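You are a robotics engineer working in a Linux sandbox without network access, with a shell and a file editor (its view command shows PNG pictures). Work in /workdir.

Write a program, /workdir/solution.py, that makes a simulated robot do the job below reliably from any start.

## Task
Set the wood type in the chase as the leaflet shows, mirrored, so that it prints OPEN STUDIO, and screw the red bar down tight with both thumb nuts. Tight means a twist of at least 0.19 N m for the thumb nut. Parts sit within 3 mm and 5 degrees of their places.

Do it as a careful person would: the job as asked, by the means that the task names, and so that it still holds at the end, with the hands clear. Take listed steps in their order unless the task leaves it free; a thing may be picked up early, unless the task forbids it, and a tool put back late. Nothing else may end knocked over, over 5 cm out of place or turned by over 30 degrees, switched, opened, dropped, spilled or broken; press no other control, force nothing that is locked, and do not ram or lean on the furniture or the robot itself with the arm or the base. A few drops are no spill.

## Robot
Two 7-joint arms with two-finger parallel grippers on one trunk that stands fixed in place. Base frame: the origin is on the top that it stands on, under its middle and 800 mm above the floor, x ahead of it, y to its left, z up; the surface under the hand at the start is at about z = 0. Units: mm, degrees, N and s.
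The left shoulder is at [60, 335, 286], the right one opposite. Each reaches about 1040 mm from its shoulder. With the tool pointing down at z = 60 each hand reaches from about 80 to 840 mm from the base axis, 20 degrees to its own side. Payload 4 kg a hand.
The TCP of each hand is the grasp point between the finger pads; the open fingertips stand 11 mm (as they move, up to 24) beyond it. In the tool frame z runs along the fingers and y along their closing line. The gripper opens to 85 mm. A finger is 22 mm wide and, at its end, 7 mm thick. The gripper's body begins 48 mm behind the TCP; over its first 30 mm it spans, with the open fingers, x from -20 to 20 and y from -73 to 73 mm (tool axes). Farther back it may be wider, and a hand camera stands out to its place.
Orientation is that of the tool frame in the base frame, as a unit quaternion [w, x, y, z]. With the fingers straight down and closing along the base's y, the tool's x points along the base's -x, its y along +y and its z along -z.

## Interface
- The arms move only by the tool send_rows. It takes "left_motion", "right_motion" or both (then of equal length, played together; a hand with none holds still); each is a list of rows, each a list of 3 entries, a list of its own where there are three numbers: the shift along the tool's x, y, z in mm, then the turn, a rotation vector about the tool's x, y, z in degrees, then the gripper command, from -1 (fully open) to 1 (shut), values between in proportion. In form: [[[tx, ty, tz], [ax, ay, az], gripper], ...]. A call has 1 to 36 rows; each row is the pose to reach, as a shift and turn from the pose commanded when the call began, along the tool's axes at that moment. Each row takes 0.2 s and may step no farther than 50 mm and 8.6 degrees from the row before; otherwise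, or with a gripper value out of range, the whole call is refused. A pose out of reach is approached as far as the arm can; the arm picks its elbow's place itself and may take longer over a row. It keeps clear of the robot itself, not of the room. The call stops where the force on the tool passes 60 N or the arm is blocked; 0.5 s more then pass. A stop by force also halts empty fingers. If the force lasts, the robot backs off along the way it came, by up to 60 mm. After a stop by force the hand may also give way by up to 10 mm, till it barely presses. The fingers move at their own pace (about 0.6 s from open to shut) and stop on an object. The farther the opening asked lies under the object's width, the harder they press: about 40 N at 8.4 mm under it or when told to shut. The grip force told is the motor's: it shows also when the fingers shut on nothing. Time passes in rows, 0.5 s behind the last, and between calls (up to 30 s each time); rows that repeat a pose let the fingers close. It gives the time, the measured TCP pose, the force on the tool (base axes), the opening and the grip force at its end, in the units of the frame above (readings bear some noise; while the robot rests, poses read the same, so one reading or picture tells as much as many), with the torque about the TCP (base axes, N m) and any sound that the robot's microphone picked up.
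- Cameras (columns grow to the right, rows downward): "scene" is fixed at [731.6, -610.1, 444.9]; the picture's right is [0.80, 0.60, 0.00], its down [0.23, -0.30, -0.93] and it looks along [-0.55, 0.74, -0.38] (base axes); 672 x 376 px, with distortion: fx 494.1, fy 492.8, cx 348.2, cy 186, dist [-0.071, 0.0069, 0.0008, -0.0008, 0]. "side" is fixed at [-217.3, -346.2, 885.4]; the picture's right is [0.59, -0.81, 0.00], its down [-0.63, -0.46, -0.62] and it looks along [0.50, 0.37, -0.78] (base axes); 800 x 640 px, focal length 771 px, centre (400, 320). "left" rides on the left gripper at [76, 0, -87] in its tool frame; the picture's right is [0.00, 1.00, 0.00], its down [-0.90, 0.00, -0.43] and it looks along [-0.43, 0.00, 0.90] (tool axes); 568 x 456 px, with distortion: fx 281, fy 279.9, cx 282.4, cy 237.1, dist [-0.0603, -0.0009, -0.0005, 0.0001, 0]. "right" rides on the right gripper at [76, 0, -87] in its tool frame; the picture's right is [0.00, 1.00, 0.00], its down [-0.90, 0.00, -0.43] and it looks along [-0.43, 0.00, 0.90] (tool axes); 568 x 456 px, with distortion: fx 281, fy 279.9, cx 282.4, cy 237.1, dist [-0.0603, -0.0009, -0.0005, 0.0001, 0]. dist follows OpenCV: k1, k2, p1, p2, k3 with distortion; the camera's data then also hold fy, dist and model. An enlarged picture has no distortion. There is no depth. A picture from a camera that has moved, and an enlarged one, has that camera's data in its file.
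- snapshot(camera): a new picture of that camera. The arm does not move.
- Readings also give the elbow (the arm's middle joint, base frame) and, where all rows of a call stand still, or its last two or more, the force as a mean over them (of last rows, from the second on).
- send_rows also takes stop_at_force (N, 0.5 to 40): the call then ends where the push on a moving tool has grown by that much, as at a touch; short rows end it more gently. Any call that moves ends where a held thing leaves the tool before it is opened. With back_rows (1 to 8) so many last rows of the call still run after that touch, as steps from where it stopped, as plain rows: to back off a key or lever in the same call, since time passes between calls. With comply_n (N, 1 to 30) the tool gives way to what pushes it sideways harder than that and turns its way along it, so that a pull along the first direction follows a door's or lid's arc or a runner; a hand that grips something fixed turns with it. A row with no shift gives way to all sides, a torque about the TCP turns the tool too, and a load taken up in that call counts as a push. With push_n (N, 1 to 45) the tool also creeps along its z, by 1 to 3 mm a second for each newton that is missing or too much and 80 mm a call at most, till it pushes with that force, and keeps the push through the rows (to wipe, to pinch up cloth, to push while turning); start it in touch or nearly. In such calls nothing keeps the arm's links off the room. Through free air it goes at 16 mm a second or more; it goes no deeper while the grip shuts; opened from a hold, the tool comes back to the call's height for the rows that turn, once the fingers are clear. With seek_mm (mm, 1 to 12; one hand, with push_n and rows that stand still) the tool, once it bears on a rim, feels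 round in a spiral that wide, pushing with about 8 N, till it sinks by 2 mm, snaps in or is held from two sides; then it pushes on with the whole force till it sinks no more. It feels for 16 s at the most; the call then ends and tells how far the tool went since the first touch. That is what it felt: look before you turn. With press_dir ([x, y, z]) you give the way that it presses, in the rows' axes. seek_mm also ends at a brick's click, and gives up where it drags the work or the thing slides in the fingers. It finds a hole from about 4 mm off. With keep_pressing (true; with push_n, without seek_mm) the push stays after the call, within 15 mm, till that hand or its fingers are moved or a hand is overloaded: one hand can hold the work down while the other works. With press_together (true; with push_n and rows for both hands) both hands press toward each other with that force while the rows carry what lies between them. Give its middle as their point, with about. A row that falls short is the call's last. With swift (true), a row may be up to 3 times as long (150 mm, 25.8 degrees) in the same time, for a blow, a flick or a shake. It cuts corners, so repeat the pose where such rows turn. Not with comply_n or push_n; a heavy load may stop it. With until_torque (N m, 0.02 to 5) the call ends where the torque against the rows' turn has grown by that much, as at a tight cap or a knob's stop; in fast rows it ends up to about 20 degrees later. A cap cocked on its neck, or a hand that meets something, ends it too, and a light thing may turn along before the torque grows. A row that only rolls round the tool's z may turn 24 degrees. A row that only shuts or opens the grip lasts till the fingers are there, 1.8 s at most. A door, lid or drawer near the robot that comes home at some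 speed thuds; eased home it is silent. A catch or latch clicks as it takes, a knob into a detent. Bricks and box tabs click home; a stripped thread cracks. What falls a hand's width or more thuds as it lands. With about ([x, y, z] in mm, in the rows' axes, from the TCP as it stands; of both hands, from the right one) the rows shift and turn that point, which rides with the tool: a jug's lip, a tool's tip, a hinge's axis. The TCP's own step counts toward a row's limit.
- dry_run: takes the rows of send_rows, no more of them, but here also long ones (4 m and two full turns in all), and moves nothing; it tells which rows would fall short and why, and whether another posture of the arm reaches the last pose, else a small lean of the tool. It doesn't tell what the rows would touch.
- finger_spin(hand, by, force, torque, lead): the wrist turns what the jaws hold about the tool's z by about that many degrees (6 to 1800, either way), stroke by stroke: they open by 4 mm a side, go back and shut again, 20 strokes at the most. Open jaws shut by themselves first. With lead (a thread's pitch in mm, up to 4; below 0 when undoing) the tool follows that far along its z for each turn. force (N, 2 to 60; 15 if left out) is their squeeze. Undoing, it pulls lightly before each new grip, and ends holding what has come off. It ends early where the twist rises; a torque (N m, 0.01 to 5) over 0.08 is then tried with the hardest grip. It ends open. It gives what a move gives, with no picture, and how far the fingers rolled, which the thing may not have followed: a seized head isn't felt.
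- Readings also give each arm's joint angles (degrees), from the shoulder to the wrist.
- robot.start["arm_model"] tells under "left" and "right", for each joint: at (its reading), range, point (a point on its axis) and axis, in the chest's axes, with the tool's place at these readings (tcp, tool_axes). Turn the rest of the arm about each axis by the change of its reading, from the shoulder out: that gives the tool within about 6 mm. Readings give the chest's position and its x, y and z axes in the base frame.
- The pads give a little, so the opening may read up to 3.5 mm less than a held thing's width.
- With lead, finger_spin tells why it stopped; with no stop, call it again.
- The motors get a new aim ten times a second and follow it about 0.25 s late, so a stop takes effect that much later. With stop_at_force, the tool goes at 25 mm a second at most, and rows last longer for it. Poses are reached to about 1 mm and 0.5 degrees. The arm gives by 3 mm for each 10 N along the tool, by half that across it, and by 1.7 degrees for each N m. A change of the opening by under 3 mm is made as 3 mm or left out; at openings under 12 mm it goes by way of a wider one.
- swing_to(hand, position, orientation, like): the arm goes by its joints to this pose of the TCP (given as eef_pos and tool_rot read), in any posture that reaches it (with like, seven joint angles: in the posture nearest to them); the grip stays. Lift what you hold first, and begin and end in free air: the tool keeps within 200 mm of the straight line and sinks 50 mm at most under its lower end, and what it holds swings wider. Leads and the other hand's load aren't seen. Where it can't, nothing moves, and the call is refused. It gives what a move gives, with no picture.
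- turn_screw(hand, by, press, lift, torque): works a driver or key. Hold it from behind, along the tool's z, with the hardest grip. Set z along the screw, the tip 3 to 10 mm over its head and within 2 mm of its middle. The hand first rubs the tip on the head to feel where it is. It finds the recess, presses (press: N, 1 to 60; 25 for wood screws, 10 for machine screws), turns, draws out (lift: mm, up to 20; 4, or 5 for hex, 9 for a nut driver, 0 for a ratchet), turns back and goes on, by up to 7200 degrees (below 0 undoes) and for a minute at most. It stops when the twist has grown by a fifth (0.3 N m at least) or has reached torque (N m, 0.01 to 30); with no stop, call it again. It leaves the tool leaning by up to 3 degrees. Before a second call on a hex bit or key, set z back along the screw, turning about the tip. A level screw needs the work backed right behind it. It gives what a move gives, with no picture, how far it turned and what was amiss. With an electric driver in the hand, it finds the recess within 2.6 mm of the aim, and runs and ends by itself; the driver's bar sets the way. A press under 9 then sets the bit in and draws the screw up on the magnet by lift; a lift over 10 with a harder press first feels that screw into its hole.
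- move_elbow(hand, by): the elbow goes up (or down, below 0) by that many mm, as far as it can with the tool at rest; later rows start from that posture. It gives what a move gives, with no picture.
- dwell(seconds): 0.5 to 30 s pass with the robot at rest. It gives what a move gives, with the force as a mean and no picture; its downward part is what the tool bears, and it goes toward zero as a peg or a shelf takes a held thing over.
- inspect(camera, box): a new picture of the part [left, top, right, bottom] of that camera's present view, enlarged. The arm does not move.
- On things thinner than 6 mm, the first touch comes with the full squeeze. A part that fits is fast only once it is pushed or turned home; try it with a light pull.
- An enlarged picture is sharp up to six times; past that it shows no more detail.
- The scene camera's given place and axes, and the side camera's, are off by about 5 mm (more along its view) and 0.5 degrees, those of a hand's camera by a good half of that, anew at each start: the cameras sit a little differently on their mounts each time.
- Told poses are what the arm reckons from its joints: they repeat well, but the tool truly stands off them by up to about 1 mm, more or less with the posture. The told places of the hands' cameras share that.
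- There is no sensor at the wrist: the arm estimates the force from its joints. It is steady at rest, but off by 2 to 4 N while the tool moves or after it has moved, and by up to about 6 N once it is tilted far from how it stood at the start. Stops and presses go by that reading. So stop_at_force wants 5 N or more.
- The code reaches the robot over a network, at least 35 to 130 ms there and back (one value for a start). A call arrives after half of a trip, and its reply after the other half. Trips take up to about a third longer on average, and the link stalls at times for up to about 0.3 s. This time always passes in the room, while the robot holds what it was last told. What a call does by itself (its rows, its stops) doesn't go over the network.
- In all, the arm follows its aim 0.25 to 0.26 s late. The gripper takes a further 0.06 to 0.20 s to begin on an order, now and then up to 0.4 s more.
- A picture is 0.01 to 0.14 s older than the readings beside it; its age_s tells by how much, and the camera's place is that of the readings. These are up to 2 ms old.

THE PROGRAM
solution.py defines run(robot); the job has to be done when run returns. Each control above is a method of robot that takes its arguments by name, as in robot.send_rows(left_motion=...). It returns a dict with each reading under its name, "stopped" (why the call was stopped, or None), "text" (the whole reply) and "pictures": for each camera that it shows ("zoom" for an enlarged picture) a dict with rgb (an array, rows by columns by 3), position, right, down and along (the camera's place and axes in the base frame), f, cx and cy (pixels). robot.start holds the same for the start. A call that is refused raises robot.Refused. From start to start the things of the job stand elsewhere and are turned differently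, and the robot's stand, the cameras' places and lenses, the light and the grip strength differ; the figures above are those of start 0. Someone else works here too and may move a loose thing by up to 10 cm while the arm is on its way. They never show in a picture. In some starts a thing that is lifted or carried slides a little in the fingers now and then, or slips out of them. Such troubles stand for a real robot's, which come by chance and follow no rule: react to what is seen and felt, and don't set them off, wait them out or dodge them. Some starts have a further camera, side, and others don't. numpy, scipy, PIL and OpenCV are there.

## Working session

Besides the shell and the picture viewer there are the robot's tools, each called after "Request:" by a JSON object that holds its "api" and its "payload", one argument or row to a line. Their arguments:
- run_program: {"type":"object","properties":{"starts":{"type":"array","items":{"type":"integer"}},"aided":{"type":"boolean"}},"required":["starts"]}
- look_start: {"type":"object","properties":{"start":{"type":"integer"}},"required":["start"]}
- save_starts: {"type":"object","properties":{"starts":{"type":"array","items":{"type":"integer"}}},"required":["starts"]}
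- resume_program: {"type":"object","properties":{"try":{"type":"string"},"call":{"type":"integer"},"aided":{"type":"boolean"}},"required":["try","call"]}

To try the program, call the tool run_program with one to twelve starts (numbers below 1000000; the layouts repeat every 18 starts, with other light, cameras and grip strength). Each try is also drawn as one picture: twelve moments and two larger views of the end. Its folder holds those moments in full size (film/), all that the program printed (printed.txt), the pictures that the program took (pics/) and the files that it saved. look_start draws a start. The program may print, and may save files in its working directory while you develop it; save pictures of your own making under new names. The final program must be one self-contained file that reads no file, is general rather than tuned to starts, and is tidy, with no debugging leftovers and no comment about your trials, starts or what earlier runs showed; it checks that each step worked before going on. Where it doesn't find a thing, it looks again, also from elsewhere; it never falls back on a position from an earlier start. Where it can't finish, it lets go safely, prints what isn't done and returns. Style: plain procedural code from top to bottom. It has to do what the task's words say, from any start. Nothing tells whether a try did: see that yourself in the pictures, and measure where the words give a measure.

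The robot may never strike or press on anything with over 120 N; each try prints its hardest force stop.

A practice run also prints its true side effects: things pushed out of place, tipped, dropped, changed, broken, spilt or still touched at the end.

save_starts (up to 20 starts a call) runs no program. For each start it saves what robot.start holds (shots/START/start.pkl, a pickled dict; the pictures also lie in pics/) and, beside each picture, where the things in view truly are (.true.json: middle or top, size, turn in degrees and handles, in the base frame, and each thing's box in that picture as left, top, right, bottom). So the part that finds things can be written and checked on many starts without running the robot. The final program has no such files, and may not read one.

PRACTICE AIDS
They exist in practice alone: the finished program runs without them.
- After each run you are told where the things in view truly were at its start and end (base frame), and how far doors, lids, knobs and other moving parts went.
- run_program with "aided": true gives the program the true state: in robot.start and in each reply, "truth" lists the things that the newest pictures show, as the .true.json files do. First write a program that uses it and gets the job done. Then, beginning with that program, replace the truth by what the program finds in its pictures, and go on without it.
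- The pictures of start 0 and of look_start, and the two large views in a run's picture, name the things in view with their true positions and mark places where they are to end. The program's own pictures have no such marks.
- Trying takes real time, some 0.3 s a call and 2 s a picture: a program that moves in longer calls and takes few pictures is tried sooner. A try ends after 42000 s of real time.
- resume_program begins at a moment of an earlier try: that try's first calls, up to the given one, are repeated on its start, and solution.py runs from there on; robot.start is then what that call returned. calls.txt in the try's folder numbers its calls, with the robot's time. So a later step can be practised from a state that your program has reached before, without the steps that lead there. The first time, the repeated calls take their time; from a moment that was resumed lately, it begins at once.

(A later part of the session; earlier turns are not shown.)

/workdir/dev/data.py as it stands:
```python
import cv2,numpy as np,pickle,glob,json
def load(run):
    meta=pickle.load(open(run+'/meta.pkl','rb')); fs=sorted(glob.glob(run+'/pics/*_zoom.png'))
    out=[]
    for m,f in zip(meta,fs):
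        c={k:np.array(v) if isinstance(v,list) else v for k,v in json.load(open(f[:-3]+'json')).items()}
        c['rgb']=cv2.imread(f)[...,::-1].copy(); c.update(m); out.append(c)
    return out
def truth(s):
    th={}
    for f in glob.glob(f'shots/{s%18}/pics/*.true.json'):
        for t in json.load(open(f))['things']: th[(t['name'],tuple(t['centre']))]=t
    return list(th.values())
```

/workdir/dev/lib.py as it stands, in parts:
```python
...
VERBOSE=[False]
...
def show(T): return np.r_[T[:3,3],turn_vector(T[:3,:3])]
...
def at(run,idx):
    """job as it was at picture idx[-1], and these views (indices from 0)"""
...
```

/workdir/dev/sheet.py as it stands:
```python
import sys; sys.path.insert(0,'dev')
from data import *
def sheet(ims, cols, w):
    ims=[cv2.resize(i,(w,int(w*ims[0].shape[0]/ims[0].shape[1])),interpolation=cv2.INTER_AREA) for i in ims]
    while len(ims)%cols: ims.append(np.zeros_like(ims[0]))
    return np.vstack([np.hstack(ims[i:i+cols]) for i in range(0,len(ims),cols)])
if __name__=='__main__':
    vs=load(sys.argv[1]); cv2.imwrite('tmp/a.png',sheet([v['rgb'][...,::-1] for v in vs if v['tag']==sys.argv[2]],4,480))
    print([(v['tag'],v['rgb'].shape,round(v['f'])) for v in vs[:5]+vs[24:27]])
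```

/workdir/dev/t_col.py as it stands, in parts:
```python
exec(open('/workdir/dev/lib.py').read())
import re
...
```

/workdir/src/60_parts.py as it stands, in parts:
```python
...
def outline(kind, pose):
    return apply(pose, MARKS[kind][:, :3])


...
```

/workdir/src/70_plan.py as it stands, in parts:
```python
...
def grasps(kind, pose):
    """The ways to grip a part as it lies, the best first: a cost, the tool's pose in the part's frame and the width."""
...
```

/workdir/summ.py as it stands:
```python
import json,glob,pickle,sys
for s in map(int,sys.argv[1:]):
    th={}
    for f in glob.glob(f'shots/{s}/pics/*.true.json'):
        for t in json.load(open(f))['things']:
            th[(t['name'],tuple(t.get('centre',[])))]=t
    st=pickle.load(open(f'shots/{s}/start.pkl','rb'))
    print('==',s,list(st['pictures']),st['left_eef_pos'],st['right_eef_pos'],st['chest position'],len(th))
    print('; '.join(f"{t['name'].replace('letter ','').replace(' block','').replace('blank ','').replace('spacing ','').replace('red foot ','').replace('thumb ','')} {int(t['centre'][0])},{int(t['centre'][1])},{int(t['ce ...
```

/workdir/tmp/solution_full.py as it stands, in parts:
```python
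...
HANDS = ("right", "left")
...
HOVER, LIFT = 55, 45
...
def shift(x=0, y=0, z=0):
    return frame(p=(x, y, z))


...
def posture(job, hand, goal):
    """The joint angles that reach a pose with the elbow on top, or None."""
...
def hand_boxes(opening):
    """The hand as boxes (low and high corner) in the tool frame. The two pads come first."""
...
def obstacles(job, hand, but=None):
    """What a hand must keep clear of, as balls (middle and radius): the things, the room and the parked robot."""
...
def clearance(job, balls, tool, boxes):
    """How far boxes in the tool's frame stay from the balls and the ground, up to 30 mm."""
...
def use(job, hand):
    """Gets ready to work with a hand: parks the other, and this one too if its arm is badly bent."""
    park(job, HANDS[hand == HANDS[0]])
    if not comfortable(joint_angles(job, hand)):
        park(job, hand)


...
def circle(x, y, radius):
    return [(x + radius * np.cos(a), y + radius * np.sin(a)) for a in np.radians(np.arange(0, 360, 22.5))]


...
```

```bash
cd /workdir && cat src/70_plan.py src/80_hands.py
```

```text
# ---------------------------------------------------------------- planning

def grasps(kind, pose):
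    """The ways to grip a part as it lies, the best first: a cost, the tool's pose in the part's frame and the width."""
    low, high = part_boxes(kind)[0]
    down, ways = -pose[2, :3], []
    axes = [(turn(Z, yaw) @ Y, Z) for yaw in range(0, 360, 30 if kind == "nut" else 90)] + [(Z, X), (-Z, X)]
    for closing, first in axes:
        across = np.cross(closing, first)
        inward = max((first, -first, across, -across), key=lambda axis: axis @ down + 0.3 * abs(axis[2]))
        width, height = (min(np.abs(axis) @ size, max(size)) for axis, size in ((closing, SIZES[kind]), (inward, high - low)))
        if width > 60 or abs(closing @ down) > 0.7:
            continue
        middle = (low + high) / 2 * (1 - np.abs(closing))
        deep = {"bar": 4.8, "nut": height / 2 + 2.5}.get(kind, height / 2)
        depths = sorted({deep, (deep + 3.5) / 2, 3.5}, reverse=True)
        for tilt, depth, aside in product((0, 12, -12, 24, -24, 35, -35, 45, -45, 55, -55), depths, (0, 3.5, -3.5, 7, -7)):
            approach = turn(closing, tilt) @ inward
            tip = middle + (depth - height / 2) * inward + aside * np.cross(closing, inward)
            if approach @ down > 0.5:
                grasp = frame(np.c_[np.cross(closing, approach), closing, approach], tip) @ shift(z=-finger_tip(width))
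                ways.append((abs(tilt) / 10 + 3 * (deep - depth) / deep + abs(aside) / 5, grasp, width))
    return sorted(ways, key=lambda way: way[0])


def pick_opening(job, hand, balls, tool, width):
    """The opening with which a hand can come to a grip and lift from it, or None."""
    if posture(job, hand, tool) is None or posture(job, hand, tool @ shift(z=-HOVER)) is None:
        return None
    for opening, margin in ((width + 16, 2.5), (width + 8, 1.2)):
        stages = [(tool @ shift(z=-back), opening) for back in (0, 15, 35, HOVER)] + [(shift(z=up) @ tool, width) for up in (0, 20, LIFT)]
        if all(clearance(job, balls, T, hand_boxes(gap)) > margin for T, gap in stages):
            return opening
    return None


def slot_goals(job, part, slot):
    """The ways of a part into its slot: its pose when lowered, its pose when let go, the shift that presses it home,
    and how far it may drop from there. There are none if it doesn't fit between its neighbours.
    """
    kind, pose, toward = slot["kind"], slot["pose"], np.array([1, slot["side"], 0])
    landing, release, press, drop = pose, pose, 0 * Z, 0.7
    if kind == "strip":
        landing, release = shift(-30) @ pose @ frame(turn(Z, 18)), shift(-20) @ pose
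    elif kind == "bar":
        drop = STUDS[0, 2] - 0.9
    elif kind == "nut":
        landing = release = shift(z=STUDS[0, 2] - SIZES["bar"][2] - 5.7) @ pose
    else:
        half, back = np.array(SIZES[kind])[[1, 0]] / 2, np.zeros(3)
        points = np.vstack([apply(inverse(job["chase"]) @ T, box_surface(low, high, 4)) for T, low, high in solids(job, part)])
        points = points[:, :2] - pose[:2, 3]
        for k in (0, 1):
            lane = points[np.abs(points[:, 1 - k]) < half[1 - k] - 4, k]
            low, high = lane[lane < 0].max(initial=-99) + half[k], lane[lane >= 0].min(initial=99) - half[k]
            spare = min((high - low) / 2, 1.6)
            if spare < 0.3:
                return []
            back[k] = np.clip(-1.6 * toward[k], low + spare, high - spare)
        landing, press, drop = frame(p=back) @ pose, 1.0 * toward, 10.5
        release = pose if slot["side"] else shift(y=back[1]) @ pose
    return [(job["chase"] @ landing @ S, job["chase"] @ release @ S, job["chase"][:3, :3] @ press, drop) for S in spins(kind)]


def standing_things(job, but, height):
    """The obstacles above a height, without the robot's."""
    balls = obstacles(job, HANDS[0], but)
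    return balls[(balls[:, 2] > height) & (balls[:, 3] < 10)]


def open_goals(job, part, near, faces):
    """Goals, as for a slot, that lay a part with one of these sides up on open, level ground that both hands reach."""
    things = KDTree(standing_things(job, part, BOARD + 1)[:, :2])
    places = [place for place in grid(360, 20) + (350, 0, 0)
              if 230 < place[0] < 480 and all(290 < norm(place[:2] - (60, y)) < 680 for y in (-335, 335))]
    goals, used = [], []
    for place in sorted(places, key=lambda place: norm(place - near) + norm(place - job["chase"][:3, 3])):
        if len(used) < 4 and all(norm(place - other) > 70 for other in used) and not over_chase(job, frame(p=place)):
            count = len(goals)
            for face in faces:
                for pose in lying(part["kind"], face, place, range(0, 360, 45), ground(job, place[None])):
                    points = outline(part["kind"], pose)
                    under = ground(job, points + 0.15 * (points - pose[:3, 3]))
                    if np.ptp(under) == 0 and things.query(points[:, :2])[0].min() > 27:
                        goals.append((pose, pose, 0 * Z, 0.7))
            used += [place] * (len(goals) > count)
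    return goals


def quarter_turns(kind, R):
    """How many quarter turns a part is from upright. The jaws can only roll the strip by way of standing it on end."""
    if kind == "strip":
        return (1, 2, 0)[np.abs(R[2, :3]).argmax()]
    return round(slope(R[:3, 2] if kind in FACED else np.abs(R[:3, 2])) / 90)


def goal_groups(job, part, slot, pose):
    """The goals for a part that lay like this, best first: its slot, then open ground with it ever less upright."""
    kind = part["kind"]
    if slot is not None:
        yield True, slot_goals(job, part, slot)
    for turns in range(quarter_turns(kind, pose) + 1):
        yield False, open_goals(job, part, pose[:3, 3], [face for face in FACES if quarter_turns(kind, face) == turns])


def lowering(job, hand, balls, held, goal, final, margin):
    """The tool's poses that lower what it holds to a goal and press it home, as low as the fingers allow; or None."""
    landing, release, press, most = goal
    tools = [T @ inverse(held["pose"]) for T in (landing, release)]
    steepest = 56 if not final else 4 if held["kind"] in ("nut", "bar") else 16
    if (slope(-tools[0][:3, 2]) > steepest or final and held["kind"] == "nut" and abs(held["pose"][0, 3]) > 1.8
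            or any(posture(job, hand, shift(z=up) @ tools[0]) is None for up in (0, HOVER))):
        return None
    lowest = None
    for drop in (most + HOVER, most + 20, *np.arange(most, 0.6, -0.7)):
        if any(clearance(job, balls, shift(z=drop) @ T, hand_boxes(held["width"] + more)) < margin for T in tools for more in (0, 6)):
            break
        lowest = drop
    if lowest is None or lowest > most:
        return None
    return shift(z=lowest) @ tools[0], frame(p=press + lowest * Z) @ tools[1]


def plan(job, part, slot):
    """How to move a part toward its slot, or with no slot out of the way: the hand, grasp, width and opening; or None."""
    kind, pose = part["kind"], part["pose"]
    balls = {hand: obstacles(job, hand, part) for hand in HANDS}
    ways = [(cost, hand, grasp, width) for cost, grasp, width in grasps(kind, pose) for hand in HANDS
            if all(hand != other or apart(pose @ grasp, T)[0] > 9 or apart(pose @ grasp, T)[1] > 8 for other, T in job["failed"])]
    openings = {}
    for final, goals in goal_groups(job, part, slot, pose):
        found = []
        for number, (cost, hand, grasp, width) in enumerate(ways):
            if found and cost > found[0][0] + 0.01:
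                break
            held = {"kind": kind, "pose": inverse(grasp), "width": width}
            tool = pose @ grasp
            if number not in openings:
                openings[number] = pick_opening(job, hand, balls[hand], tool, width)
            for goal in sorted(goals, key=lambda goal: apart(goal[0], pose)[1]) if openings[number] else []:
                tools = lowering(job, hand, balls[hand], held, goal, final, 1.5)
                if tools is not None:
                    angles = [joint_angles(job, hand), posture(job, hand, tool), posture(job, hand, tools[0])]
                    travel = np.abs(np.diff(angles, axis=0)).max(1).sum() + 150 * (tool_pose(job, hand)[2, 3] > 280)
                    found.append((cost, travel, (hand, grasp, width, openings[number])))
                    break
        if found:
            note("   plan", kind, "final" if final else "staged", found[0][0], len(found))
            return min(found, key=lambda entry: entry[1])[2]
    return None


# ---------------------------------------------------------------- handling

def rise(job, hand, height=LIFT):
    straight(job, hand, shift(z=height) @ tool_pose(job, hand), 15)


def feel(job, hand, goal, force=7, step=3):
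    """Moves slowly toward a pose till the tool meets something. Gives how far it stays short."""
    straight(job, hand, goal, step, stop_at_force=force)
    return apart(tool_pose(job, hand), goal)[0]


def reach_for(job, part, hand, grasp, opening):
    """Brings the open fingers round a part, after a last look at it. Tells whether they got there."""
    marks, others = MARKS[part["kind"]], screens(job, part)
    use(job, hand)
    if not go(job, hand, part["pose"] @ grasp @ shift(z=-HOVER), opening):
        return False
    views = [close_up(job, hand, part["pose"][:3, 3], view_radius(part["kind"]))]
    pose = refit(job, views, marks, part["pose"], others, LEVEL)
    note("   reach", part["kind"], hand, match(job, views, marks, pose, others), (pose - part["pose"])[:2, 3], opening)
    if match(job, views, marks, pose, others) < 0.5:
        return False
    part["pose"] = pose
    settle(job, hand, pose @ grasp @ shift(z=-HOVER))
    if feel(job, hand, pose @ grasp, 8, 5) > 1.5:
        straight(job, hand, pose @ grasp @ shift(z=-HOVER))
        return False
    settle(job, hand, pose @ grasp)
    return True


def pick_up(job, part, hand, grasp, width, opening):
    """Grips a part and lifts it. Tells whether the fingers have shut on it."""
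    if reach_for(job, part, hand, grasp, opening):
        set_fingers(job, hand, SHUT)
        note("   gripped", width, finger_gap(job, hand), job["reading"][hand + "_force"])
        if -4.5 < finger_gap(job, hand) - width < 2.5:
            job["held"] = {"hand": hand, "part": part, "kind": part["kind"], "pose": inverse(grasp), "width": width}
            lose(part)
            rise(job, hand)
            return True
        set_fingers(job, hand, opening)
        straight(job, hand, tool_pose(job, hand) @ shift(z=-HOVER))
    job["failed"].append((hand, part["pose"] @ grasp))
    return False


def holding(job):
    return finger_gap(job, job["held"]["hand"]) > job["held"]["width"] - 6


def load_pose(job):
    return tool_pose(job, job["held"]["hand"]) @ job["held"]["pose"]


def follow_load(job, view):
    """Fits anew how the part in the hand lies. It may slide and turn between the pads: the more, the less likely.

    Only edges count, since a face that is seen aslant takes on the colour of what it mirrors.
    """
    held = job["held"]
    tool, marks = tool_pose(job, held["hand"]), MARKS[held["kind"]]
    marks, shifts = marks[marks[:, 15] == 0], np.array(list(product(range(-7, 8), range(-3, 4)))) @ tool[:3, :2].T
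    guesses = []
    for z, angle in product((0, -3, 3, 6, 9), range(-24, 25, 4)):
        doubt = 0.03 + 0.05 * bool(z or angle) + 0.006 * abs(angle) + 0.002 * abs(z)
        score, guess = best_of(job, [view], marks, [tool @ twist((0, 0, z, 0, angle, 0)) @ held["pose"]], shifts, 0.7)
        guesses.append((doubt - score, doubt, guess))
    fits = []
    for _, doubt, guess in [(0, 0, load_pose(job)), *sorted(guesses, key=lambda entry: entry[0])[:3]]:
        pose = refine(job, [view], marks, guess, (), (0.1, 0.1, 0.7, 100, 0.7, 0.3), (1.5, 1, 0.7, 0.5), tool[:3, :3])
        fits.append((match(job, [view], marks, pose) - doubt, inverse(tool) @ pose))
    score, pose = max(fits, key=lambda fit: fit[0])
    note("   load", np.array([fit[0] for fit in fits]), show(pose @ inverse(held["pose"])))
    if score > 0.25:
        held["pose"] = pose


def look_ahead(job, goal):
    """From beside a goal, takes a look at the part in the hand and at what lies about the goal."""
    hand, radius = job["held"]["hand"], view_radius(job["held"]["kind"])
    view = close_up(job, hand, (goal[:3, 3] + load_pose(job)[:3, 3]) / 2, radius + 10)
    follow_load(job, view)
    if over_chase(job, goal):
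        half = np.array(SIZES[job["held"]["kind"]]) / 2 + 1
        view["solids"].append((load_pose(job), -half, half))
        follow_chase(job, [view])
        for part in contents(job):
            if in_sight(job, [view], part):
                score, pose = fit_again(job, [view], part, (0.5, 0.5, 100, 100, 100, 0.5))
                part["pose"] = pose if score > 0.6 else part["pose"]


def choose_goal(job, slot, lay, margin):
    """Where the part in the hand goes: whether into its slot, and the tool's poses for that; or None."""
    held = job["held"]
    balls = obstacles(job, held["hand"])
    for final, goals in goal_groups(job, held["part"], slot, lay):
        for goal in sorted(goals, key=lambda goal: apart(goal[0], load_pose(job))[1]):
            tools = lowering(job, held["hand"], balls, held, goal, final, margin)
            if tools is not None:
                return final, *tools
    return None


def let_go(job):
    """Opens the fingers a little and lifts them clear. The part is then thought to lie under where it was held."""
    held, pose = job["held"], load_pose(job)
    points = outline(held["kind"], pose)
    held["part"]["pose"] = shift(z=-max((points[:, 2] - ground(job, points)).min(), 0)) @ pose
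    if not holding(job):
        note("   SLIPPED", held["kind"], pose[:3, 3])
        lose(held["part"])
    job["held"] = None
    set_fingers(job, held["hand"], held["width"] + 6)
    rise(job, held["hand"])


def set_down_here(job):
    """Lowers the part in the hand till it touches, and lets it go."""
    hand, points = job["held"]["hand"], outline(job["held"]["kind"], load_pose(job))
    if holding(job):
        feel(job, hand, shift(z=-points[:, 2].min()) @ tool_pose(job, hand))
    let_go(job)


def lower(job, landing):
    """Lowers the part in the hand, taking aim just above the type's height. Tells whether it got all the way down."""
    held = job["held"]
    hand, bottom = held["hand"], outline(held["kind"], landing @ held["pose"])[:, 2].min()
    entry = shift(z=FLOOR + SIZES["O"][2] + 3 - bottom) @ landing
    if not straight(job, hand, shift(z=LIFT) @ landing) or feel(job, hand, entry, step=5) > 2.5:
        return False
    settle(job, hand, entry)
    short = feel(job, hand, landing, step=2.5)
    note("   landing", held["kind"], (tool_pose(job, hand) - landing)[:3, 3], job["reading"][hand + "_force"])
    return short < 2.5


def put_down(job, slot):
    """Carries the part in the hand into its slot, or else to open ground. Tells whether it is a nut, held on its stud."""
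    hand, lay = job["held"]["hand"], load_pose(job)
    for attempt, aside in enumerate([(0, 0), (0, 0), (0.5, 0.6), (-0.5, -0.6), (0, 0), (0, 0), (0, 0)]):
        if attempt == 4 and slot is not None:
            slot = None
            reopen(job)
        aim = choose_goal(job, slot, lay, 1) if holding(job) else None
        if aim is None:
            break
        above = shift(z=LIFT) @ aim[1]
        if not any(holding(job) and go(job, hand, frame(p=-back * above[:3, 0] * (1, 1, 0)) @ above) for back in (45, 0)):
            slot = None
            continue
        look_ahead(job, aim[1] @ job["held"]["pose"])
        way = choose_goal(job, slot, lay, 0.5)
        if way is None or max(apart(way[1], aim[1])) > 25:
            continue
        final, landing, release = way
        if lower(job, shift(*aside) @ landing) and holding(job):
            if final and job["held"]["kind"] == "nut":
                return True
            if final:
                feel(job, hand, shift(*aside, tool_pose(job, hand)[2, 3] - landing[2, 3]) @ release, 15)
            let_go(job)
            return False
        if holding(job):
            job["room"] = job["room"] if final else np.vstack([job["room"], (*load_pose(job)[:2, 3], 15)])
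            rise(job, hand, above[2, 3] - tool_pose(job, hand)[2, 3])
    if holding(job):
        go(job, hand, lay @ inverse(job["held"]["pose"]))
    set_down_here(job)
    return False


def start_thread(job, hand):
    """Presses the nut in the hand lightly on its thread and turns it on. Tells whether it then withstands a pull."""
    for angle in (np.clip(-30 - joint_angles(job, hand)[6], 0, 120), -110):
        turned = frame(p=load_pose(job)[:3, 3]) @ frame(turn(Z, angle)) @ frame(p=-load_pose(job)[:3, 3]) @ tool_pose(job, hand)
        straight(job, hand, turned, push_n=6)
    before = tool_pose(job, hand)
    straight(job, hand, shift(z=3.5) @ before, 1)
    risen = tool_pose(job, hand)[2, 3] - before[2, 3]
    note("   thread", before[2, 3], risen, job["reading"][hand + "_force"], joint_angles(job, hand)[6])
    straight(job, hand, shift(z=-3.5) @ tool_pose(job, hand), 1)
    return risen < 1 and holding(job)


def spin(job, hand, part, slot):
    """Screws down the nut between the fingers, by four turns or till it is tight, and lifts the fingers clear."""
    before = tool_pose(job, hand)
    job["reading"] = job["robot"].finger_spin(hand=hand, by=1500, force=15, torque=TIGHT, lead=PITCH)
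    sunk = before[2, 3] - tool_pose(job, hand)[2, 3]
    note("   spin", job["reading"]["stopped"], job["reading"].get("fingers rolled"), job["reading"].get("sound"), sunk)
    slot["tight"] = "rose to the torque" in (job["reading"]["stopped"] or "")
    part.update(pose=shift(z=-sunk) @ part["pose"], sure=False)
    set_fingers(job, hand, SIZES["nut"][0] + 14)
    rise(job, hand)
    go(job, hand, shift(z=LIFT) @ before)


def move(job, part, slot):
    """Takes a part toward its slot, or with no slot out of the way. Tells whether there was a way to try."""
    way = plan(job, part, slot)
    if way is not None and pick_up(job, part, *way) and put_down(job, slot):
        if any(start_thread(job, way[0]) for _ in range(2)):
            part["pose"], job["held"] = load_pose(job), None
            spin(job, way[0], part, slot)
        else:
            rise(job, way[0])
            put_down(job, None)
    return way is not None


def free_pose(job, poses, opening, but=None):
    """A hand and one of the poses, such that the hand can come down into it; the hand at work first. Or None."""
    for hand in sorted(HANDS, key=lambda hand: tool_pose(job, hand)[2, 3]):
        balls = obstacles(job, hand, but)
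        for T in sorted(poses, key=lambda T: apart(T, tool_pose(job, hand))[1]):
            if all(posture(job, hand, S) is not None and clearance(job, balls, S, hand_boxes(opening)) > 1
                   for S in (T, T @ shift(z=-20), T @ shift(z=-HOVER))):
                return hand, T
    return None


def point_at(job, part, tips, yaw):
    """Brings shut fingers to 4 mm above the first of some points at a part that they can reach. Gives the hand, or None."""
    for tip in tips:
        way = free_pose(job, [frame(turn(Z, yaw + more) @ DOWN, tip) @ shift(z=-finger_tip(SHUT)) for more in (0, 180)], SHUT, part)
        if way is not None:
            hand, start = way[0], shift(z=4) @ way[1]
            use(job, hand)
            if go(job, hand, shift(z=HOVER) @ start, SHUT):
                settle(job, hand, shift(z=HOVER) @ start)
                if feel(job, hand, start, 7, 5) < 2:
                    settle(job, hand, start)
                    return hand
                rise(job, hand)
            break
    return None


def nudge(job, hand, offset):
    """Moves the tool gently by an offset, or till it meets something."""
    short = feel(job, hand, frame(p=offset) @ tool_pose(job, hand), 6, 1)
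    note("   stroke", offset, short, job["reading"][hand + "_force"])


def top_of(part, place):
    """The point on top of a part at which a fingertip comes down over a place."""
    points = outline(part["kind"], part["pose"])
    distances = norm(points[:, :2] - place[:2], axis=1)
    return (*place[:2], points[distances < distances.min() + 11, 2].max())


def push(job, part, direction, travel):
    """Pushes a part in the chase home with shut fingers: down on its highest end, or from behind."""
    points, middle = outline(part["kind"], part["pose"]), part["pose"][:3, 3]
    if direction[2] < 0:
        tips = [top_of(part, middle + k * (points[points[:, 2].argmax()] - middle)) for k in (0.75, 0.6, 0)]
        hand, legs = point_at(job, part, tips, heading(job["chase"])), [(travel + 7) * direction]
    else:
        back = ((middle - points) @ direction).max() + 3
        gap = back - SIZES[part["kind"]][np.abs(direction @ part["pose"][:3, :3]).argmax()] / 2
        tip = (*(middle - (back + 11) * direction)[:2], FLOOR + 4)
        hand = point_at(job, part, [tip], np.degrees(np.arctan2(direction[1], direction[0])))
        legs = [-4 * Z, (gap + travel + 1) * direction, -5 * direction]
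    if hand is not None:
        for leg in legs:
            nudge(job, hand, leg)
        rise(job, hand)
        part.update(pose=frame(p=travel * direction) @ part["pose"], sure=False)


def drag(job, part):
    """Draws a part a little toward the most open side, with shut fingers pressing on its top."""
    things = KDTree(standing_things(job, part, 1)[:, :2])
    points, middle = outline(part["kind"], part["pose"]), part["pose"][:3, 3]
    yaw = max(range(0, 360, 15), key=lambda yaw: sum(
        things.query((points + way * turn(Z, yaw) @ X)[:, :2])[0].min() for way in (5, 15, 25)))
    direction = turn(Z, yaw) @ X
    hand = point_at(job, part, [top_of(part, middle + ahead * direction) for ahead in (0, 3, 6, 9)], yaw + 90)
    if hand is not None:
        nudge(job, hand, -9 * Z)
        send(job, hand, [tool_pose(job, hand)] * 5, push_n=8)
        straight(job, hand, frame(p=25 * direction) @ tool_pose(job, hand), 1.5, push_n=8)
        rise(job, hand)
        part.update(pose=frame(p=20 * direction) @ part["pose"], sure=False)


def screw(job, part, slot):
    """Puts the fingers round a nut that sits on its stud, and screws it on."""
    place, width = part["pose"][:3, 3], SIZES["nut"][0]
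    part["pose"] = frame(p=place)
    poses = [frame(turn(Z, yaw) @ DOWN, place - 2.5 * Z) @ shift(z=-finger_tip(width)) for yaw in range(0, 360, 45)]
    way = free_pose(job, poses, width + 10, part)
    if way is not None and reach_for(job, part, way[0], inverse(part["pose"]) @ way[1], width + 10):
        spin(job, way[0], part, slot)
```

```bash
cd /workdir && cat src/90_run.py dev/debug.py dev/lib.py dev/sub.py dev/lg.sh
```

```text
# ---------------------------------------------------------------- the job

def prepare(job):
    """Surveys the work place, calibrates the hands' cameras and finds the things. Tells whether that worked.

    The landmarks are read twice, as a camera that isn't calibrated yet may take one letter for another.
    """
    for hand in HANDS:
        rise(job, hand, 350 - tool_pose(job, hand)[2, 3])
    for hand in sorted(HANDS, key=lambda hand: -SIDE[hand] * tool_pose(job, hand)[1, 3]):
        park(job, hand)
    for offset in OFFSETS:
        views = survey(job, offset)
        job["chase"] = job["board"] = find_chase(job, by_hand(views))
        if job["chase"] is None:
            continue
        job["room"] = standing_points(job, views[::4])
        landmarks = find_landmarks(job, by_hand(views))
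        close = [view for hand in HANDS for view in circle_round(job, hand, landmarks)]
        for hand in HANDS:
            calibrate(job, hand, views + close, landmarks)
        landmarks = find_landmarks(job, [views + close], [pose for _, pose in landmarks])
        if all(calibrate(job, hand, views + close, landmarks) for hand in HANDS):
            job["chase"] = job["board"] = find_chase(job, [views + close], [job["chase"]])
            if job["chase"] is not None:
                note("chase", show(job["chase"]))
                find_parts(job, views, work_cells())
                clear_room(job, views[::4])
                return True
    return False


def slack(job, part, slot):
    """The direction in which a part that lies almost in its slot still has to be pushed, and how far; or None."""
    offset, angle = misfit(job, part, slot)
    if slot["kind"] == "nut" or slot["pushes"] > 3 or angle > 12 or abs(offset[1]) > 6 or not -30 < offset[0] < 3:
        return None
    if slot["kind"] == "bar":
        return (-Z, offset[2]) if norm(offset[:2]) < 2.6 and (offset[2] > 1.2 or angle > 1.5) else None
    now, home = (outline(slot["kind"], pose) for pose in (inverse(job["chase"]) @ part["pose"], slot["pose"]))
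    for way, allowed in ((X, 1.5), (slot["side"] * Y, 1.1)):
        if (home @ way).min() - (now @ way).min() > allowed + 0.3 * slot["pushes"] and abs(offset[2]) < 1.6:
            return job["chase"][:3, :3] @ way, max(-offset @ way, 0) + 0.4 * slot["pushes"]
    return None


def strays(job, but):
    """The parts that lie in the chase, but in no slot."""
    return [part for part in contents(job) if part is not but and not on_stud(job, part["kind"], part["pose"])
            and not any(sits(job, part, slot) for slot in job["slots"])]


def make_room(job, part, slot):
    """Takes away a loose neighbour that keeps the fingers from a part, or else drags the part itself into the open."""
    points = KDTree(outline(part["kind"], part["pose"]))
    gaps = [np.inf if other is part or other["pose"] is None or over_chase(job, other["pose"])
            else points.query(outline(other["kind"], other["pose"]))[0].min() for other in job["parts"]]
    if plan({**job, "parts": [other for other, gap in zip(job["parts"], gaps) if gap > 45]}, part, slot) is not None:
        for k in np.argsort(gaps):
            if gaps[k] <= 45 and (not examine(job, job["parts"][k]) or move(job, job["parts"][k], None)):
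                return
    drag(job, part)
    job["failed"].clear()


def look_for(job, part, slot):
    """Searches for a lost part: round where it was last, and the next time everywhere."""
    place, part["place"], offset = part["place"], None, OFFSETS[slot["steps"] % 3]
    if place is not None:
        return search(job, place, 170, offset)
    search(job, np.zeros(3), np.inf, offset)
    slot["steps"] += 3
    job["false"].clear()


def advance(job, slot):
    """Looks at the part that belongs in a slot, and does the next thing that it needs. What was just lost comes first."""
    part = next((part for part in job["parts"] if part["pose"] is None and part["place"] is not None), part_for(job, slot))
    note(slot["kind"], "step", slot["steps"], None if part["pose"] is None else part["pose"][:3, 3])
    if part["pose"] is None:
        return look_for(job, part, slot)
    if not examine(job, part) or finished(job, slot):
        return
    lag, seated = slack(job, part, slot), sits(job, part, slot)
    if over_chase(job, part["pose"]): note("   misfit", *misfit(job, part, slot))
    if lag is not None:
        slot["pushes"] += 1
        push(job, part, *lag)
    elif seated and (slot["tight"] or slot["kind"] != "nut"):
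        slot["done"] = True
    elif on_stud(job, part["kind"], part["pose"]):
        screw(job, part, slot)
    elif strays(job, part):
        stray = strays(job, part)[0]
        if examine(job, stray) and any(stray is other for other in strays(job, part)) and not move(job, stray, None):
            make_room(job, stray, None)
    elif not slot_goals(job, part, slot) and not over_chase(job, part["pose"]):
        reopen(job)
    elif not move(job, part, slot):
        make_room(job, part, slot)


def fill_slots(job):
    """Works on the first slot that isn't finished, till all are, and takes stock where one is slow. Tells whether they are."""
    while True:
        slot = next((slot for slot in job["slots"] if not finished(job, slot)), None)
        if slot is None or slot["steps"] >= 24:
            return slot is None
        slot["steps"] += 1
        if slot["steps"] % 9 == 0:
            search(job, job["chase"][:3, 3], 120, OFFSETS[slot["steps"] // 9])
        advance(job, slot)


def run(robot):
    slots = make_slots()
    job = {"robot": robot, "reading": robot.start, "slots": slots,
           "parts": [{"kind": slot["kind"], "pose": None, "sure": False, "place": None} for slot in slots],
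           "chase": None, "board": None, "room": np.zeros((0, 3)), "held": None, "false": [], "failed": [],
           "mounts": {hand: np.eye(4) for hand in HANDS}, "opening": {hand: OPEN for hand in HANDS}}
    job["lenses"] = {hand: inverse(tool_pose(job, hand)) @ camera_pose(robot.start["pictures"][hand]) for hand in HANDS}
    try:
        if prepare(job) and fill_slots(job):
            for part in job["parts"]:
                part["sure"] = False
            fill_slots(job)
        for hand in HANDS:
            park(job, hand)
    except robot.Refused as refusal:
        print("A move was refused:", refusal)
        if job["held"] is not None:
            set_down_here(job)
    left = [slot["kind"] for slot in slots if not finished(job, slot)]
    print("Not done: " + ", ".join(left) if left else "The type is set and both nuts are tight.")


# ---- dev only
import pickle as _pickle
np.set_printoptions(precision=2, suppress=True, linewidth=250, legacy="1.25")
_META, _JOB = [], {}
_LOG = open("log.txt", "w")
def note(*a): print("[%.0f #%d]" % (_JOB["job"]["reading"]["time"], len(_META)) if _JOB else "", *[round(float(x), 2) if isinstance(x, (float, np.floating)) else x for x in a], flush=True, file=_LOG)
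def show(T): return np.r_[T[:3, 3], turn_vector(T[:3, :3])]
_photograph = photograph
def photograph(job, hand, box):
    _JOB["job"] = job
    v = _photograph(job, hand, box)
    _META.append(dict(hand=hand, tool=tool_pose(job, hand), opening=finger_gap(job, hand), tag="wide" if box[2] - box[0] > 567 else "tile" if box[1] == 45 and box[3] == 252 else "close", q={h: joint_angles(job, h) for h in HANDS},
                      parts=[dict(p) for p in job["parts"]], chase=job["chase"], board=job["board"], mounts=dict(job["mounts"]), room=job["room"].astype(np.float32) if len(_META) % 10 == 0 else None, held=job["held"] and dict(job["held"])))
    _pickle.dump(_META, open("meta.pkl", "wb"))
    return v
_send = send
def send(job, hand, poses, opening=None, **options):
    _JOB["job"] = job
    ok = _send(job, hand, poses, opening, **options)
    r = job["reading"]; extra = [l[:160] for l in r["text"].splitlines() if not l.startswith(("left_", "right_", "time", "chest", "right joints", "left joints", "stopped"))]
    if not ok or extra: note("  send", hand, (r["stopped"] or "")[:75], extra, "F", r[hand + "_force"], "off %.1f %.1f" % apart(tool_pose(job, hand), poses[-1]))
    return ok
_route = route
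def route(job, hand, goal):
    r = _route(job, hand, goal)
    if r is None: note("  no route", hand, show(tool_pose(job, hand)), show(goal), joint_angles(job, hand))
    return r
import glob,sys,time,pickle,json
sys.path.insert(0,'/workdir/dev')
for _f in sorted(glob.glob('/workdir/src/*.py')): exec(compile(open(_f).read(),_f,'exec'))
np.set_printoptions(precision=2,suppress=True,linewidth=200)
from data import load,truth
from sheet import sheet
RUNS={int(r.split('start')[1]):r for r in glob.glob('/workdir/runs/01[012]_start*')}
def kind_of(name):
    if name.startswith('letter'): return name.split()[1].upper()
    return name.split()[-1]
_MARKS=MARKS
def offline(s):
    job=dict(marks=_MARKS,mounts={h:np.eye(4) for h in HANDS})
    views=[]
    for p in load(RUNS[s]):
        v=make_view(p,p['hand'],p['tool'],p['opening']); v['rgb']=p['rgb']; v['tag']=p['tag']; v['q']=p['q']; v['tool']=p['tool']; views.append(v)
    return job,views
def true_chase(s):
    c=[t for t in truth(s) if 'strip' in t['name']][0]['centre']; return shift(c[0]-63-68.5,c[1],12)
def true_pose(t): return frame(turn(Z,t['yaw']),t['centre'])
def overlay(job,v,things,k=1,solids=[]):
    im=cv2.resize(v['rgb'][...,::-1],None,fx=k,fy=k,interpolation=cv2.INTER_CUBIC)
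    for kind,pose in things:
        m=shown_marks(job,v,job['marks'][kind],pose,solids); m=m[m[:,15]==0]
        for p in pixels(v,apply(inverse(camera(job,v))@pose,m[:,:3])): cv2.circle(im,tuple((((p+.5)*k-.5)*16).astype(int)),12,(0,255,0),-1,cv2.LINE_AA,4)
    return im
def crop(job,v,im,P,half,size=300):
    k=im.shape[1]/v['rgb'].shape[1]; c=apply(inverse(camera(job,v)),P); u=(pixels(v,c)+.5)*k; r=half*v['f']/c[2]*k
    return cv2.warpAffine(im,np.array([[2*r/size,0,u[0]-r],[0,2*r/size,u[1]-r]]),(size,size),flags=cv2.INTER_LINEAR|cv2.WARP_INVERSE_MAP)
CELLS=grid(600,64)+(280,20,0); CELLS=CELLS[abs(CELLS[:,0]-280)<270]
VERBOSE=[False]
def note(*a):
    if VERBOSE[0]: print(*[round(float(x),2) if isinstance(x,(float,np.floating)) else x for x in a],flush=True)
def show(T): return np.r_[T[:3,3],turn_vector(T[:3,:3])]
KINDS=[*LINES[0],*LINES[1],'strip','bar','nut','nut']
def from_run(run,upto=None):
    """job (state at the last picture) and views of a run"""
    data=load(run); last=data[-1 if upto is None else upto]; s=int(run.split('start')[1])
    start=pickle.load(open('/workdir/shots/%d/start.pkl'%(s%18),'rb'))
    class R: pass
    R.start=start
    job=dict(marks=_MARKS,mounts=last['mounts'],chase=last['chase'],parts=[dict(kind=k,pose=None,sure=False) for k in KINDS],false=[],held=None,robot=R,reading=start,room=np.zeros((0,3)))
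    views=[]
    for p in data:
        v=make_view(p,p['hand'],p['tool'],p['opening']); v.update({k:p[k] for k in ('rgb','tag','q','tool','parts','held','chase')}); views.append(v)
        for y in (-335,335): v['solids'].append((frame(p=(60,y,286)),-np.r_[42,42,286],np.full(3,42)))
    return job,views,s
def true_parts(s):
    out=[]
    for t in truth(s):
        k=kind_of(t['name']) if 'centre' in t else None
        if k in KINDS: out.append((k,np.array(t['centre']),t['yaw']))
    return out
_META={}
def at(run,idx):
    """job as it was at picture idx[-1], and these views (indices from 0)"""
    if run not in _META: _META[run]=pickle.load(open(run+'/meta.pkl','rb')),sorted(glob.glob(run+'/pics/*_zoom.png'),key=lambda f:int(f.split('/')[-1].split('_')[0]))
    meta,fs=_META[run]; last=meta[idx[-1]]; s=int(run.split('start')[1])
    start=pickle.load(open('/workdir/shots/%d/start.pkl'%(s%18),'rb'))
    class R: pass
    R.start=start
    job=dict(marks=_MARKS,mounts=last['mounts'],chase=last['chase'],board=last.get('board',last['chase']),parts=[dict(p) for p in last['parts']],false=[],failed=[],held=last['held'] and dict(last['held']),robot=R,reading=dict(start),room=np.float64(next((m['room'] for m in meta[idx[-1]::-1] if m.get('room') is not None),np.zeros((0,3)))),slots=make_slots())
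    q=Rotation.from_matrix(last['tool'][:3,:3]).as_quat(); h=last['hand']
    job['reading'].update({h+'_eef_pos':last['tool'][:3,3],h+'_tool_rot':[q[3],*q[:3]],h+'_finger_gap':last['opening'],**{a+'_joint angles':last['q'][a] for a in HANDS}})
    views=[]
    for i in idx:
        p={k:np.array(v) if isinstance(v,list) else v for k,v in json.load(open(fs[i][:-3]+'json')).items()}; p['rgb']=cv2.imread(fs[i])[...,::-1].copy(); m=meta[i]
        v=make_view(p,m['hand'],m['tool'],m['opening']); v.update(rgb=p['rgb'],tool=m['tool'],tag=m['tag']); views.append(v)
    return job,views
SURVEYS=[r for r in sorted(glob.glob('/workdir/runs/01[4-9]_start*')+glob.glob('/workdir/runs/02[3-9]_start*')+glob.glob('/workdir/runs/0[3-9]?_start*')) if '025_' not in r and len(glob.glob(r+'/pics/*_zoom.png'))>56 and glob.glob(r+'/meta.pkl')]
def surveyed(run):
    """calibrated job without parts, the first survey's views, and the true parts"""
    at(run,[0]); meta=_META[run][0]; n=next(i for i,m in enumerate(meta) if m['tag']=='close')
    k=next((i for i,m in enumerate(meta) if any(p['pose'] is not None for p in m['parts'])),len(meta)-1)
    job,_=at(run,[k]); _,views=at(run,list(range(n))); del _META[run]
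    job['parts']=[dict(kind=k,pose=None,sure=False,place=None) for k in KINDS]
    for v in views:
        del v['rgb']
        for y in (-335,335): v['solids'].append((frame(p=(60,y,286)),-np.r_[42,42,286],np.full(3,42)))
    return job,views,true_parts(int(run.split('start')[1])%18)
def sub(f,a,b):
    s=open(f).read(); assert a in s,(f,a); open(f,'w').write(s.replace(a,b))
def cut(f,a,b,new):
    s=open(f).read(); i=s.index(a); j=s.index(b,i) if b else len(s); open(f,'w').write(s[:i]+new+s[j:])
#!/bin/bash
# lg.sh run from-pattern lines [exclude]
awk "/$2/{f=1} f" runs/$1/log.txt | sed -E 's/ +/ /g; s/the force on the tool changed by as much as/force/; s/\[ /[/g; s/ \]/]/g' | grep -v -E "${4:- chase|recheck}" | cut -c1-150 | head -$3
```

```bash
cd /workdir && grep -n "^\[.*\] I step" runs/030_start54/log.txt | head -3; dev/lg.sh 030_start54 "I step 1 " 14; cat > dev/t_i.py <<'EOF'
exec(open('/workdir/dev/lib.py').read())
VERBOSE[0]=True
job,views=at('/workdir/runs/030_start54',[163,164])
part=[p for p in job['parts'] if p['kind']=='I'][0]
print(show(part['pose']),part['pose'][:3,:3])
P=part['pose'][:3,3]
room=job['room']; near=room[norm(room[:,:2]-P[:2],axis=1)<130]
print(len(near),near.min(0),near.max(0))
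import matplotlib; matplotlib.use('Agg'); import matplotlib.pyplot as plt
fig,ax=plt.subplots(1,2,figsize=(13,6.5))
b=obstacles(job,'left',part); b=b[norm(b[:,:2]-P[:2],axis=1)<150]
s=ax[0].scatter(b[:,0],b[:,1],c=b[:,2],s=8,cmap='jet'); plt.colorbar(s); o=outline('I',part['pose']); ax[0].plot(o[:,0],o[:,1],'k.',ms=2); ax[0].set_aspect(1)
ax[1].imshow(views[0]['rgb']); plt.tight_layout(); plt.savefig('/workdir/tmp/i54.png',dpi=80)
EOF
python3 dev/t_i.py
```

```text
171:[850 #161] I step 1 [441.15 296.85   6.5 ]
173:[855 #163] I step 2 [441.98 299.06   6.5 ]
175:[866 #165] I step 3 [442.05 299.08   6.5 ]
[850 #161] I step 1 [441.15 296.85 6.5]
[855 #163] recognise I as I 0.83 0.78 [-0.87 1.31 0.13 -0. -0.12 180.] 90
[855 #163] I step 2 [441.98 299.06 6.5]
[866 #165] recognise I as I 0.86 0.86 [0.34 -0. 0.02 0. -0. -0.] 90
[866 #165] I step 3 [442.05 299.08 6.5]
[876 #167] recognise I as I 0.85 0.85 [0.14 -0.01 0.01 -0. 0.02 180.] 90
[876 #167] I step 4 [441.93 299.09 6.5]
[886 #169] recognise I as I 0.83 0.82 [-0.16 -0.02 0.01 -0. -0.03 180.] 90
[886 #169] I step 5 [441.88 299.11 6.5]
[896 #171] recognise I as I 0.82 0.82 [0. 0. 0. 0. 0. 0.] 90
[896 #171] I step 6 [441.93 299. 6.5]
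[906 #173] recognise I as I 0.85 0.85 [0. 0. 0. 0. 0. 0.] 90
[906 #173] I step 7 [442.08 299.05 6.5]
[916 #175] recognise I as I 0.83 0.83 [0. 0. 0. 0. 0. 0.] 90
[441.98 299.06   6.5  111.07 -28.63 111.07] [[ 0.   -0.48  0.88]
 [ 0.   -0.88 -0.48]
 [ 1.    0.   -0.  ]]
1060 [465. 175.  15.] [570. 420. 200.]Traceback (most recent call last):
  File "/workdir/dev/t_i.py", line 9, in <module>
    import matplotlib; matplotlib.use('Agg'); import matplotlib.pyplot as plt
    ^^^^^^^^^^^^^^^^^
ModuleNotFoundError: No module named 'matplotlib'
```

```bash
cd /workdir && cat >> dev/lib.py <<'EOF'
def topmap(balls,P,half,extra=(),size=520):
    im=np.full((size,size,3),255,np.uint8); k=size/2/half
    uv=lambda p:(int(size/2-(p[1]-P[1])*k),int(size/2-(p[0]-P[0])*k))
    for b in balls[np.argsort(-balls[:,2])]:
        c=cv2.applyColorMap(np.uint8([[np.clip(b[2]*2,0,255)]]),cv2.COLORMAP_JET)[0,0].tolist(); cv2.circle(im,uv(b),2,c,-1)
    for p in extra: cv2.circle(im,uv(p),1,(0,0,0),-1)
    return im
EOF
cat > dev/t_i.py <<'EOF'
exec(open('/workdir/dev/lib.py').read())
VERBOSE[0]=True
job,views=at('/workdir/runs/030_start54',[163,164])
part=[p for p in job['parts'] if p['kind']=='I'][0]
P=part['pose'][:3,3]
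b=obstacles(job,'left',part); b=b[norm(b[:,:2]-P[:2],axis=1)<200]
m=topmap(b,P,150,outline('I',part['pose']))
job2,v2=at('/workdir/runs/030_start54',[4])
cv2.imwrite('/workdir/tmp/i54.png',np.hstack([m,cv2.resize(views[0]['rgb'][...,::-1],(648,520))]))
near=b[norm(b[:,:2]-P[:2],axis=1)<60]
for z in np.unique(np.round(near[:,2]/10)): 
    n=near[np.round(near[:,2]/10)==z]; print(z*10,len(n),n.min(0)[:2],n.max(0)[:2])
EOF
python3 dev/t_i.py; cat shots/0/pics/*left*.true.json | python3 -c "
import json,sys
for t in json.load(sys.stdin) if 0 else []: pass" ; python3 summ.py 0 | head -40
```

```text
0.0 54 [413.17 246.86] [413.37 350.2 ]
10.0 89 [384.26 246.86] [413.37 350.2 ]
20.0 77 [384.26 255.  ] [490. 345.]
40.0 57 [465. 250.] [490. 335.]
50.0 23 [480. 255.] [490. 320.]
60.0 43 [485. 265.] [500. 335.]
70.0 17 [490. 280.] [500. 325.]
80.0 9 [495. 285.] [500. 325.]
== 0 ['scene', 'right', 'left', 'side'] [429.6, 162.6, 293.0] [414.4, -199.9, 329.7] [-0.1, -0.0, 285.8] 16
spacer 173,-252,8 y175; spacer 344,-52,17 y133; d 170,-129,21 y-12; e 224,261,21 y-63; i 441,298,7 y-142 T90; n 378,-145,21 y-74; o 140,306,17 y-4 T20; o 217,396,21 y-99; p 284,-61,21 y101; s 74,-160,12 y57; t 281,310,21 y-90; u 400,-75,21 y-164; bar 367,312,14 y-90; strip 385,100,17 y-90; nut 291,255,16 y-103; nut 319,-189,16 y-69
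```

View /workdir/tmp/i54.png

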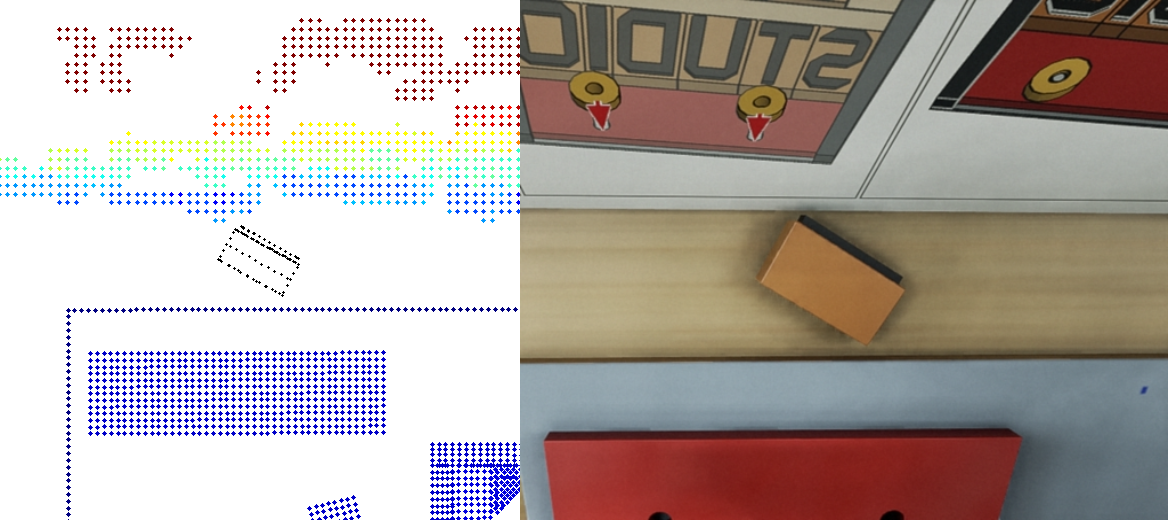

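```bash
cd /workdir && cat > dev/t_i.py <<'EOF'
exec(open('/workdir/dev/lib.py').read())
VERBOSE[0]=True
job,views=at('/workdir/runs/030_start54',[163,164])
part=[p for p in job['parts'] if p['kind']=='I'][0]
P=part['pose'][:3,3]; pose=part['pose']
room=job['room']
for z in range(15,120,5):
    n=room[(room[:,2]==z)&(abs(room[:,1]-300)<70)]; m=room[(room[:,2]==z)&(abs(room[:,1]-300)<200)]
    if len(n): print(z,len(n),n[:,0].min(),np.median(m[:,0]),n[:,0].max(),end=' | ')
print()
for hand in HANDS:
    balls=obstacles(job,hand,part); out=[]
    for cost,grasp,width in grasps('I',pose):
        tool=pose@grasp
        if posture(job,hand,tool) is None or posture(job,hand,tool@shift(z=-HOVER)) is None: continue
        opening=width+8
        stages = [(tool @ shift(z=-back), opening) for back in (0, 15, 35, HOVER)] + [(shift(z=up) @ tool, width) for up in (0, 20, LIFT)]
        c=[clearance(job, balls, T, hand_boxes(gap)) for T,gap in stages]
        out.append((min(c),cost,width,tool[:3,2],tool[:3,1],tool[:3,0],np.array(c)))
    out.sort(key=lambda e:-e[0]); print(hand,len(out))
    for o in out[:5]: print(*[np.round(x,2) for x in o])
EOF
python3 dev/t_i.py; grep -n "I step\|I as\|plan I\|reach I" runs/023_start36/log.txt | sed -E 's/ +/ /g' | cut -c1-140 | head -30
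```

```text
15 8 475.0 480.0 480.0 | 25 55 470.0 480.0 490.0 | 35 42 465.0 480.0 490.0 | 40 43 475.0 485.0 490.0 | 50 32 480.0 485.0 500.0 | 55 29 485.0 490.0 495.0 | 60 28 490.0 495.0 505.0 | 70 51 490.0 500.0 510.0 | 75 53 495.0 500.0 510.0 | 80 65 495.0 505.0 520.0 | 85 37 500.0 510.0 520.0 | 95 27 505.0 510.0 525.0 | 100 21 505.0 510.0 525.0 | 105 17 515.0 520.0 525.0 | 110 19 515.0 520.0 530.0 | 115 11 515.0 525.0 530.0 | 
right 75
0.56 6.58 23.0 [ 0.34  0.62 -0.71] [ 0.88 -0.48 -0.  ] [0.34 0.62 0.71] [ 0.56  4.26 17.86 25.96  1.72  4.25 16.49]
0.32 5.58 23.0 [ 0.28  0.5  -0.82] [ 0.88 -0.48 -0.  ] [0.4  0.72 0.57] [ 0.32  6.93 19.03 27.82  1.68  9.52 18.35]
0.2 6.59 23.0 [ 0.34  0.62 -0.71] [ 0.88 -0.48 -0.  ] [0.34 0.62 0.71] [ 0.2   3.87 16.36 23.93  0.22  0.84 15.74]
0.06 4.89 23.0 [ 0.28  0.5  -0.82] [ 0.88 -0.48 -0.  ] [0.4  0.72 0.57] [ 0.06  5.43 19.22 27.17  0.81  9.52 17.82]
-0.05 6.28 23.0 [ 0.28  0.5  -0.82] [ 0.88 -0.48 -0.  ] [0.4  0.72 0.57] [-0.05  6.93 20.17 29.34  1.11 12.96 19.34]
left 357
0.56 6.58 23.0 [ 0.34  0.62 -0.71] [-0.88  0.48  0.  ] [-0.34 -0.62 -0.71] [ 0.56  4.26 17.01 23.23  1.72  4.25 16.49]
0.5 2.78 42.0 [-0. -0. -1.] [-0.48 -0.88  0.  ] [ 0.88 -0.48 -0.  ] [ 1.28  1.28  7.51 14.77  0.5   3.39 10.02]
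0.32 5.58 23.0 [ 0.28  0.5  -0.82] [-0.88  0.48  0.  ] [-0.4  -0.72 -0.57] [ 0.32  6.93 19.03 27.82  1.68  9.52 18.35]
0.2 6.59 23.0 [ 0.34  0.62 -0.71] [-0.88  0.48  0.  ] [-0.34 -0.62 -0.71] [ 0.2   3.87 16.2  23.03  0.22  0.84 15.74]
0.06 4.89 23.0 [ 0.28  0.5  -0.82] [-0.88  0.48  0.  ] [-0.4  -0.72 -0.57] [ 0.06  5.43 19.22 27.17  0.81  9.52 17.82]
188:[996 #163] I step 1 [440.25 298.94 6.93]
190:[1001 #165] recognise I as I 0.82 0.57 [ 0.17 -1.5 2.48 0.45 0.53 -0.79] 90
191:[1001 #165] plan I staged 1.39 1
192:[1007 #166] reach I left 0.76 [-0.58 0.59] 50.0
194:[1016 #166] I step 2 [441.13 297.04 6.76]
195:[1021 #168] recognise I as I 0.84 0.84 [0. 0. 0. 0. 0. 0.] 91
196:[1021 #168] plan I staged 2.6 2
197:[1026 #169] reach I left 0.79 [ 0.13 -0.21] 50.0
199:[1035 #169] I step 3 [440.94 296.78 6.31]
200:[1038 #171] recognise I as I 0.87 0.87 [0. 0. 0. 0. 0. 0.] 92
201:[1038 #171] plan I staged 2.6 1
202:[1048 #172] reach I left 0.83 [2.95 1.46] 50.0
204:[1056 #172] I step 4 [443.6 298.47 6.08]
205:[1067 #174] recognise I as I 0.87 0.7 [-0.28 -2.2 -0.06 0.27 -1.69 -0.26] 90
206:[1067 #174] plan I staged 3.8 1
207:[1073 #175] reach I left 0.91 [-1.04 0.66] 50.0
212:[1101 #176] I step 5 [361.56 130.51 17.67]
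216:[1106 #178] recognise I as I 0.88 0.79 [ 1.8 -0.53 1.41 22.68 -1.18 -178.03] 90
217:[1106 #178] plan I staged 1.4 3
218:[1118 #179] reach I left 0.93 [0.55 2.01] 31.0
224:[1151 #182] I step 6 [388.85 120.88 15.77]
225:[1157 #184] recognise I as I 0.85 0.73 [-0.17 2.1 -0.07 0.14 -1.35 0.26] 90
226:[1157 #184] plan I staged 0.0 6
227:[1172 #185] reach I left 0.83 [ 0.03 -0.25] 58.0
231:[1203 #186] I step 7 [309.71 -39.62 15.56]
232:[1206 #188] recognise I as I 0.89 0.89 [0. 0. 0. 0. 0. 0.] 91
233:[1206 #188] plan I staged 4.88 1
234:[1224 #189] reach I left 0.73 [-0.19 1.47] 50.0
239:[1256 #191] I step 8 [290.05 -39.72 15.57]
240:[1260 #193] recognise I as I 0.9 0.9 [0. 0. 0. 0. 0. 0.] 91
```

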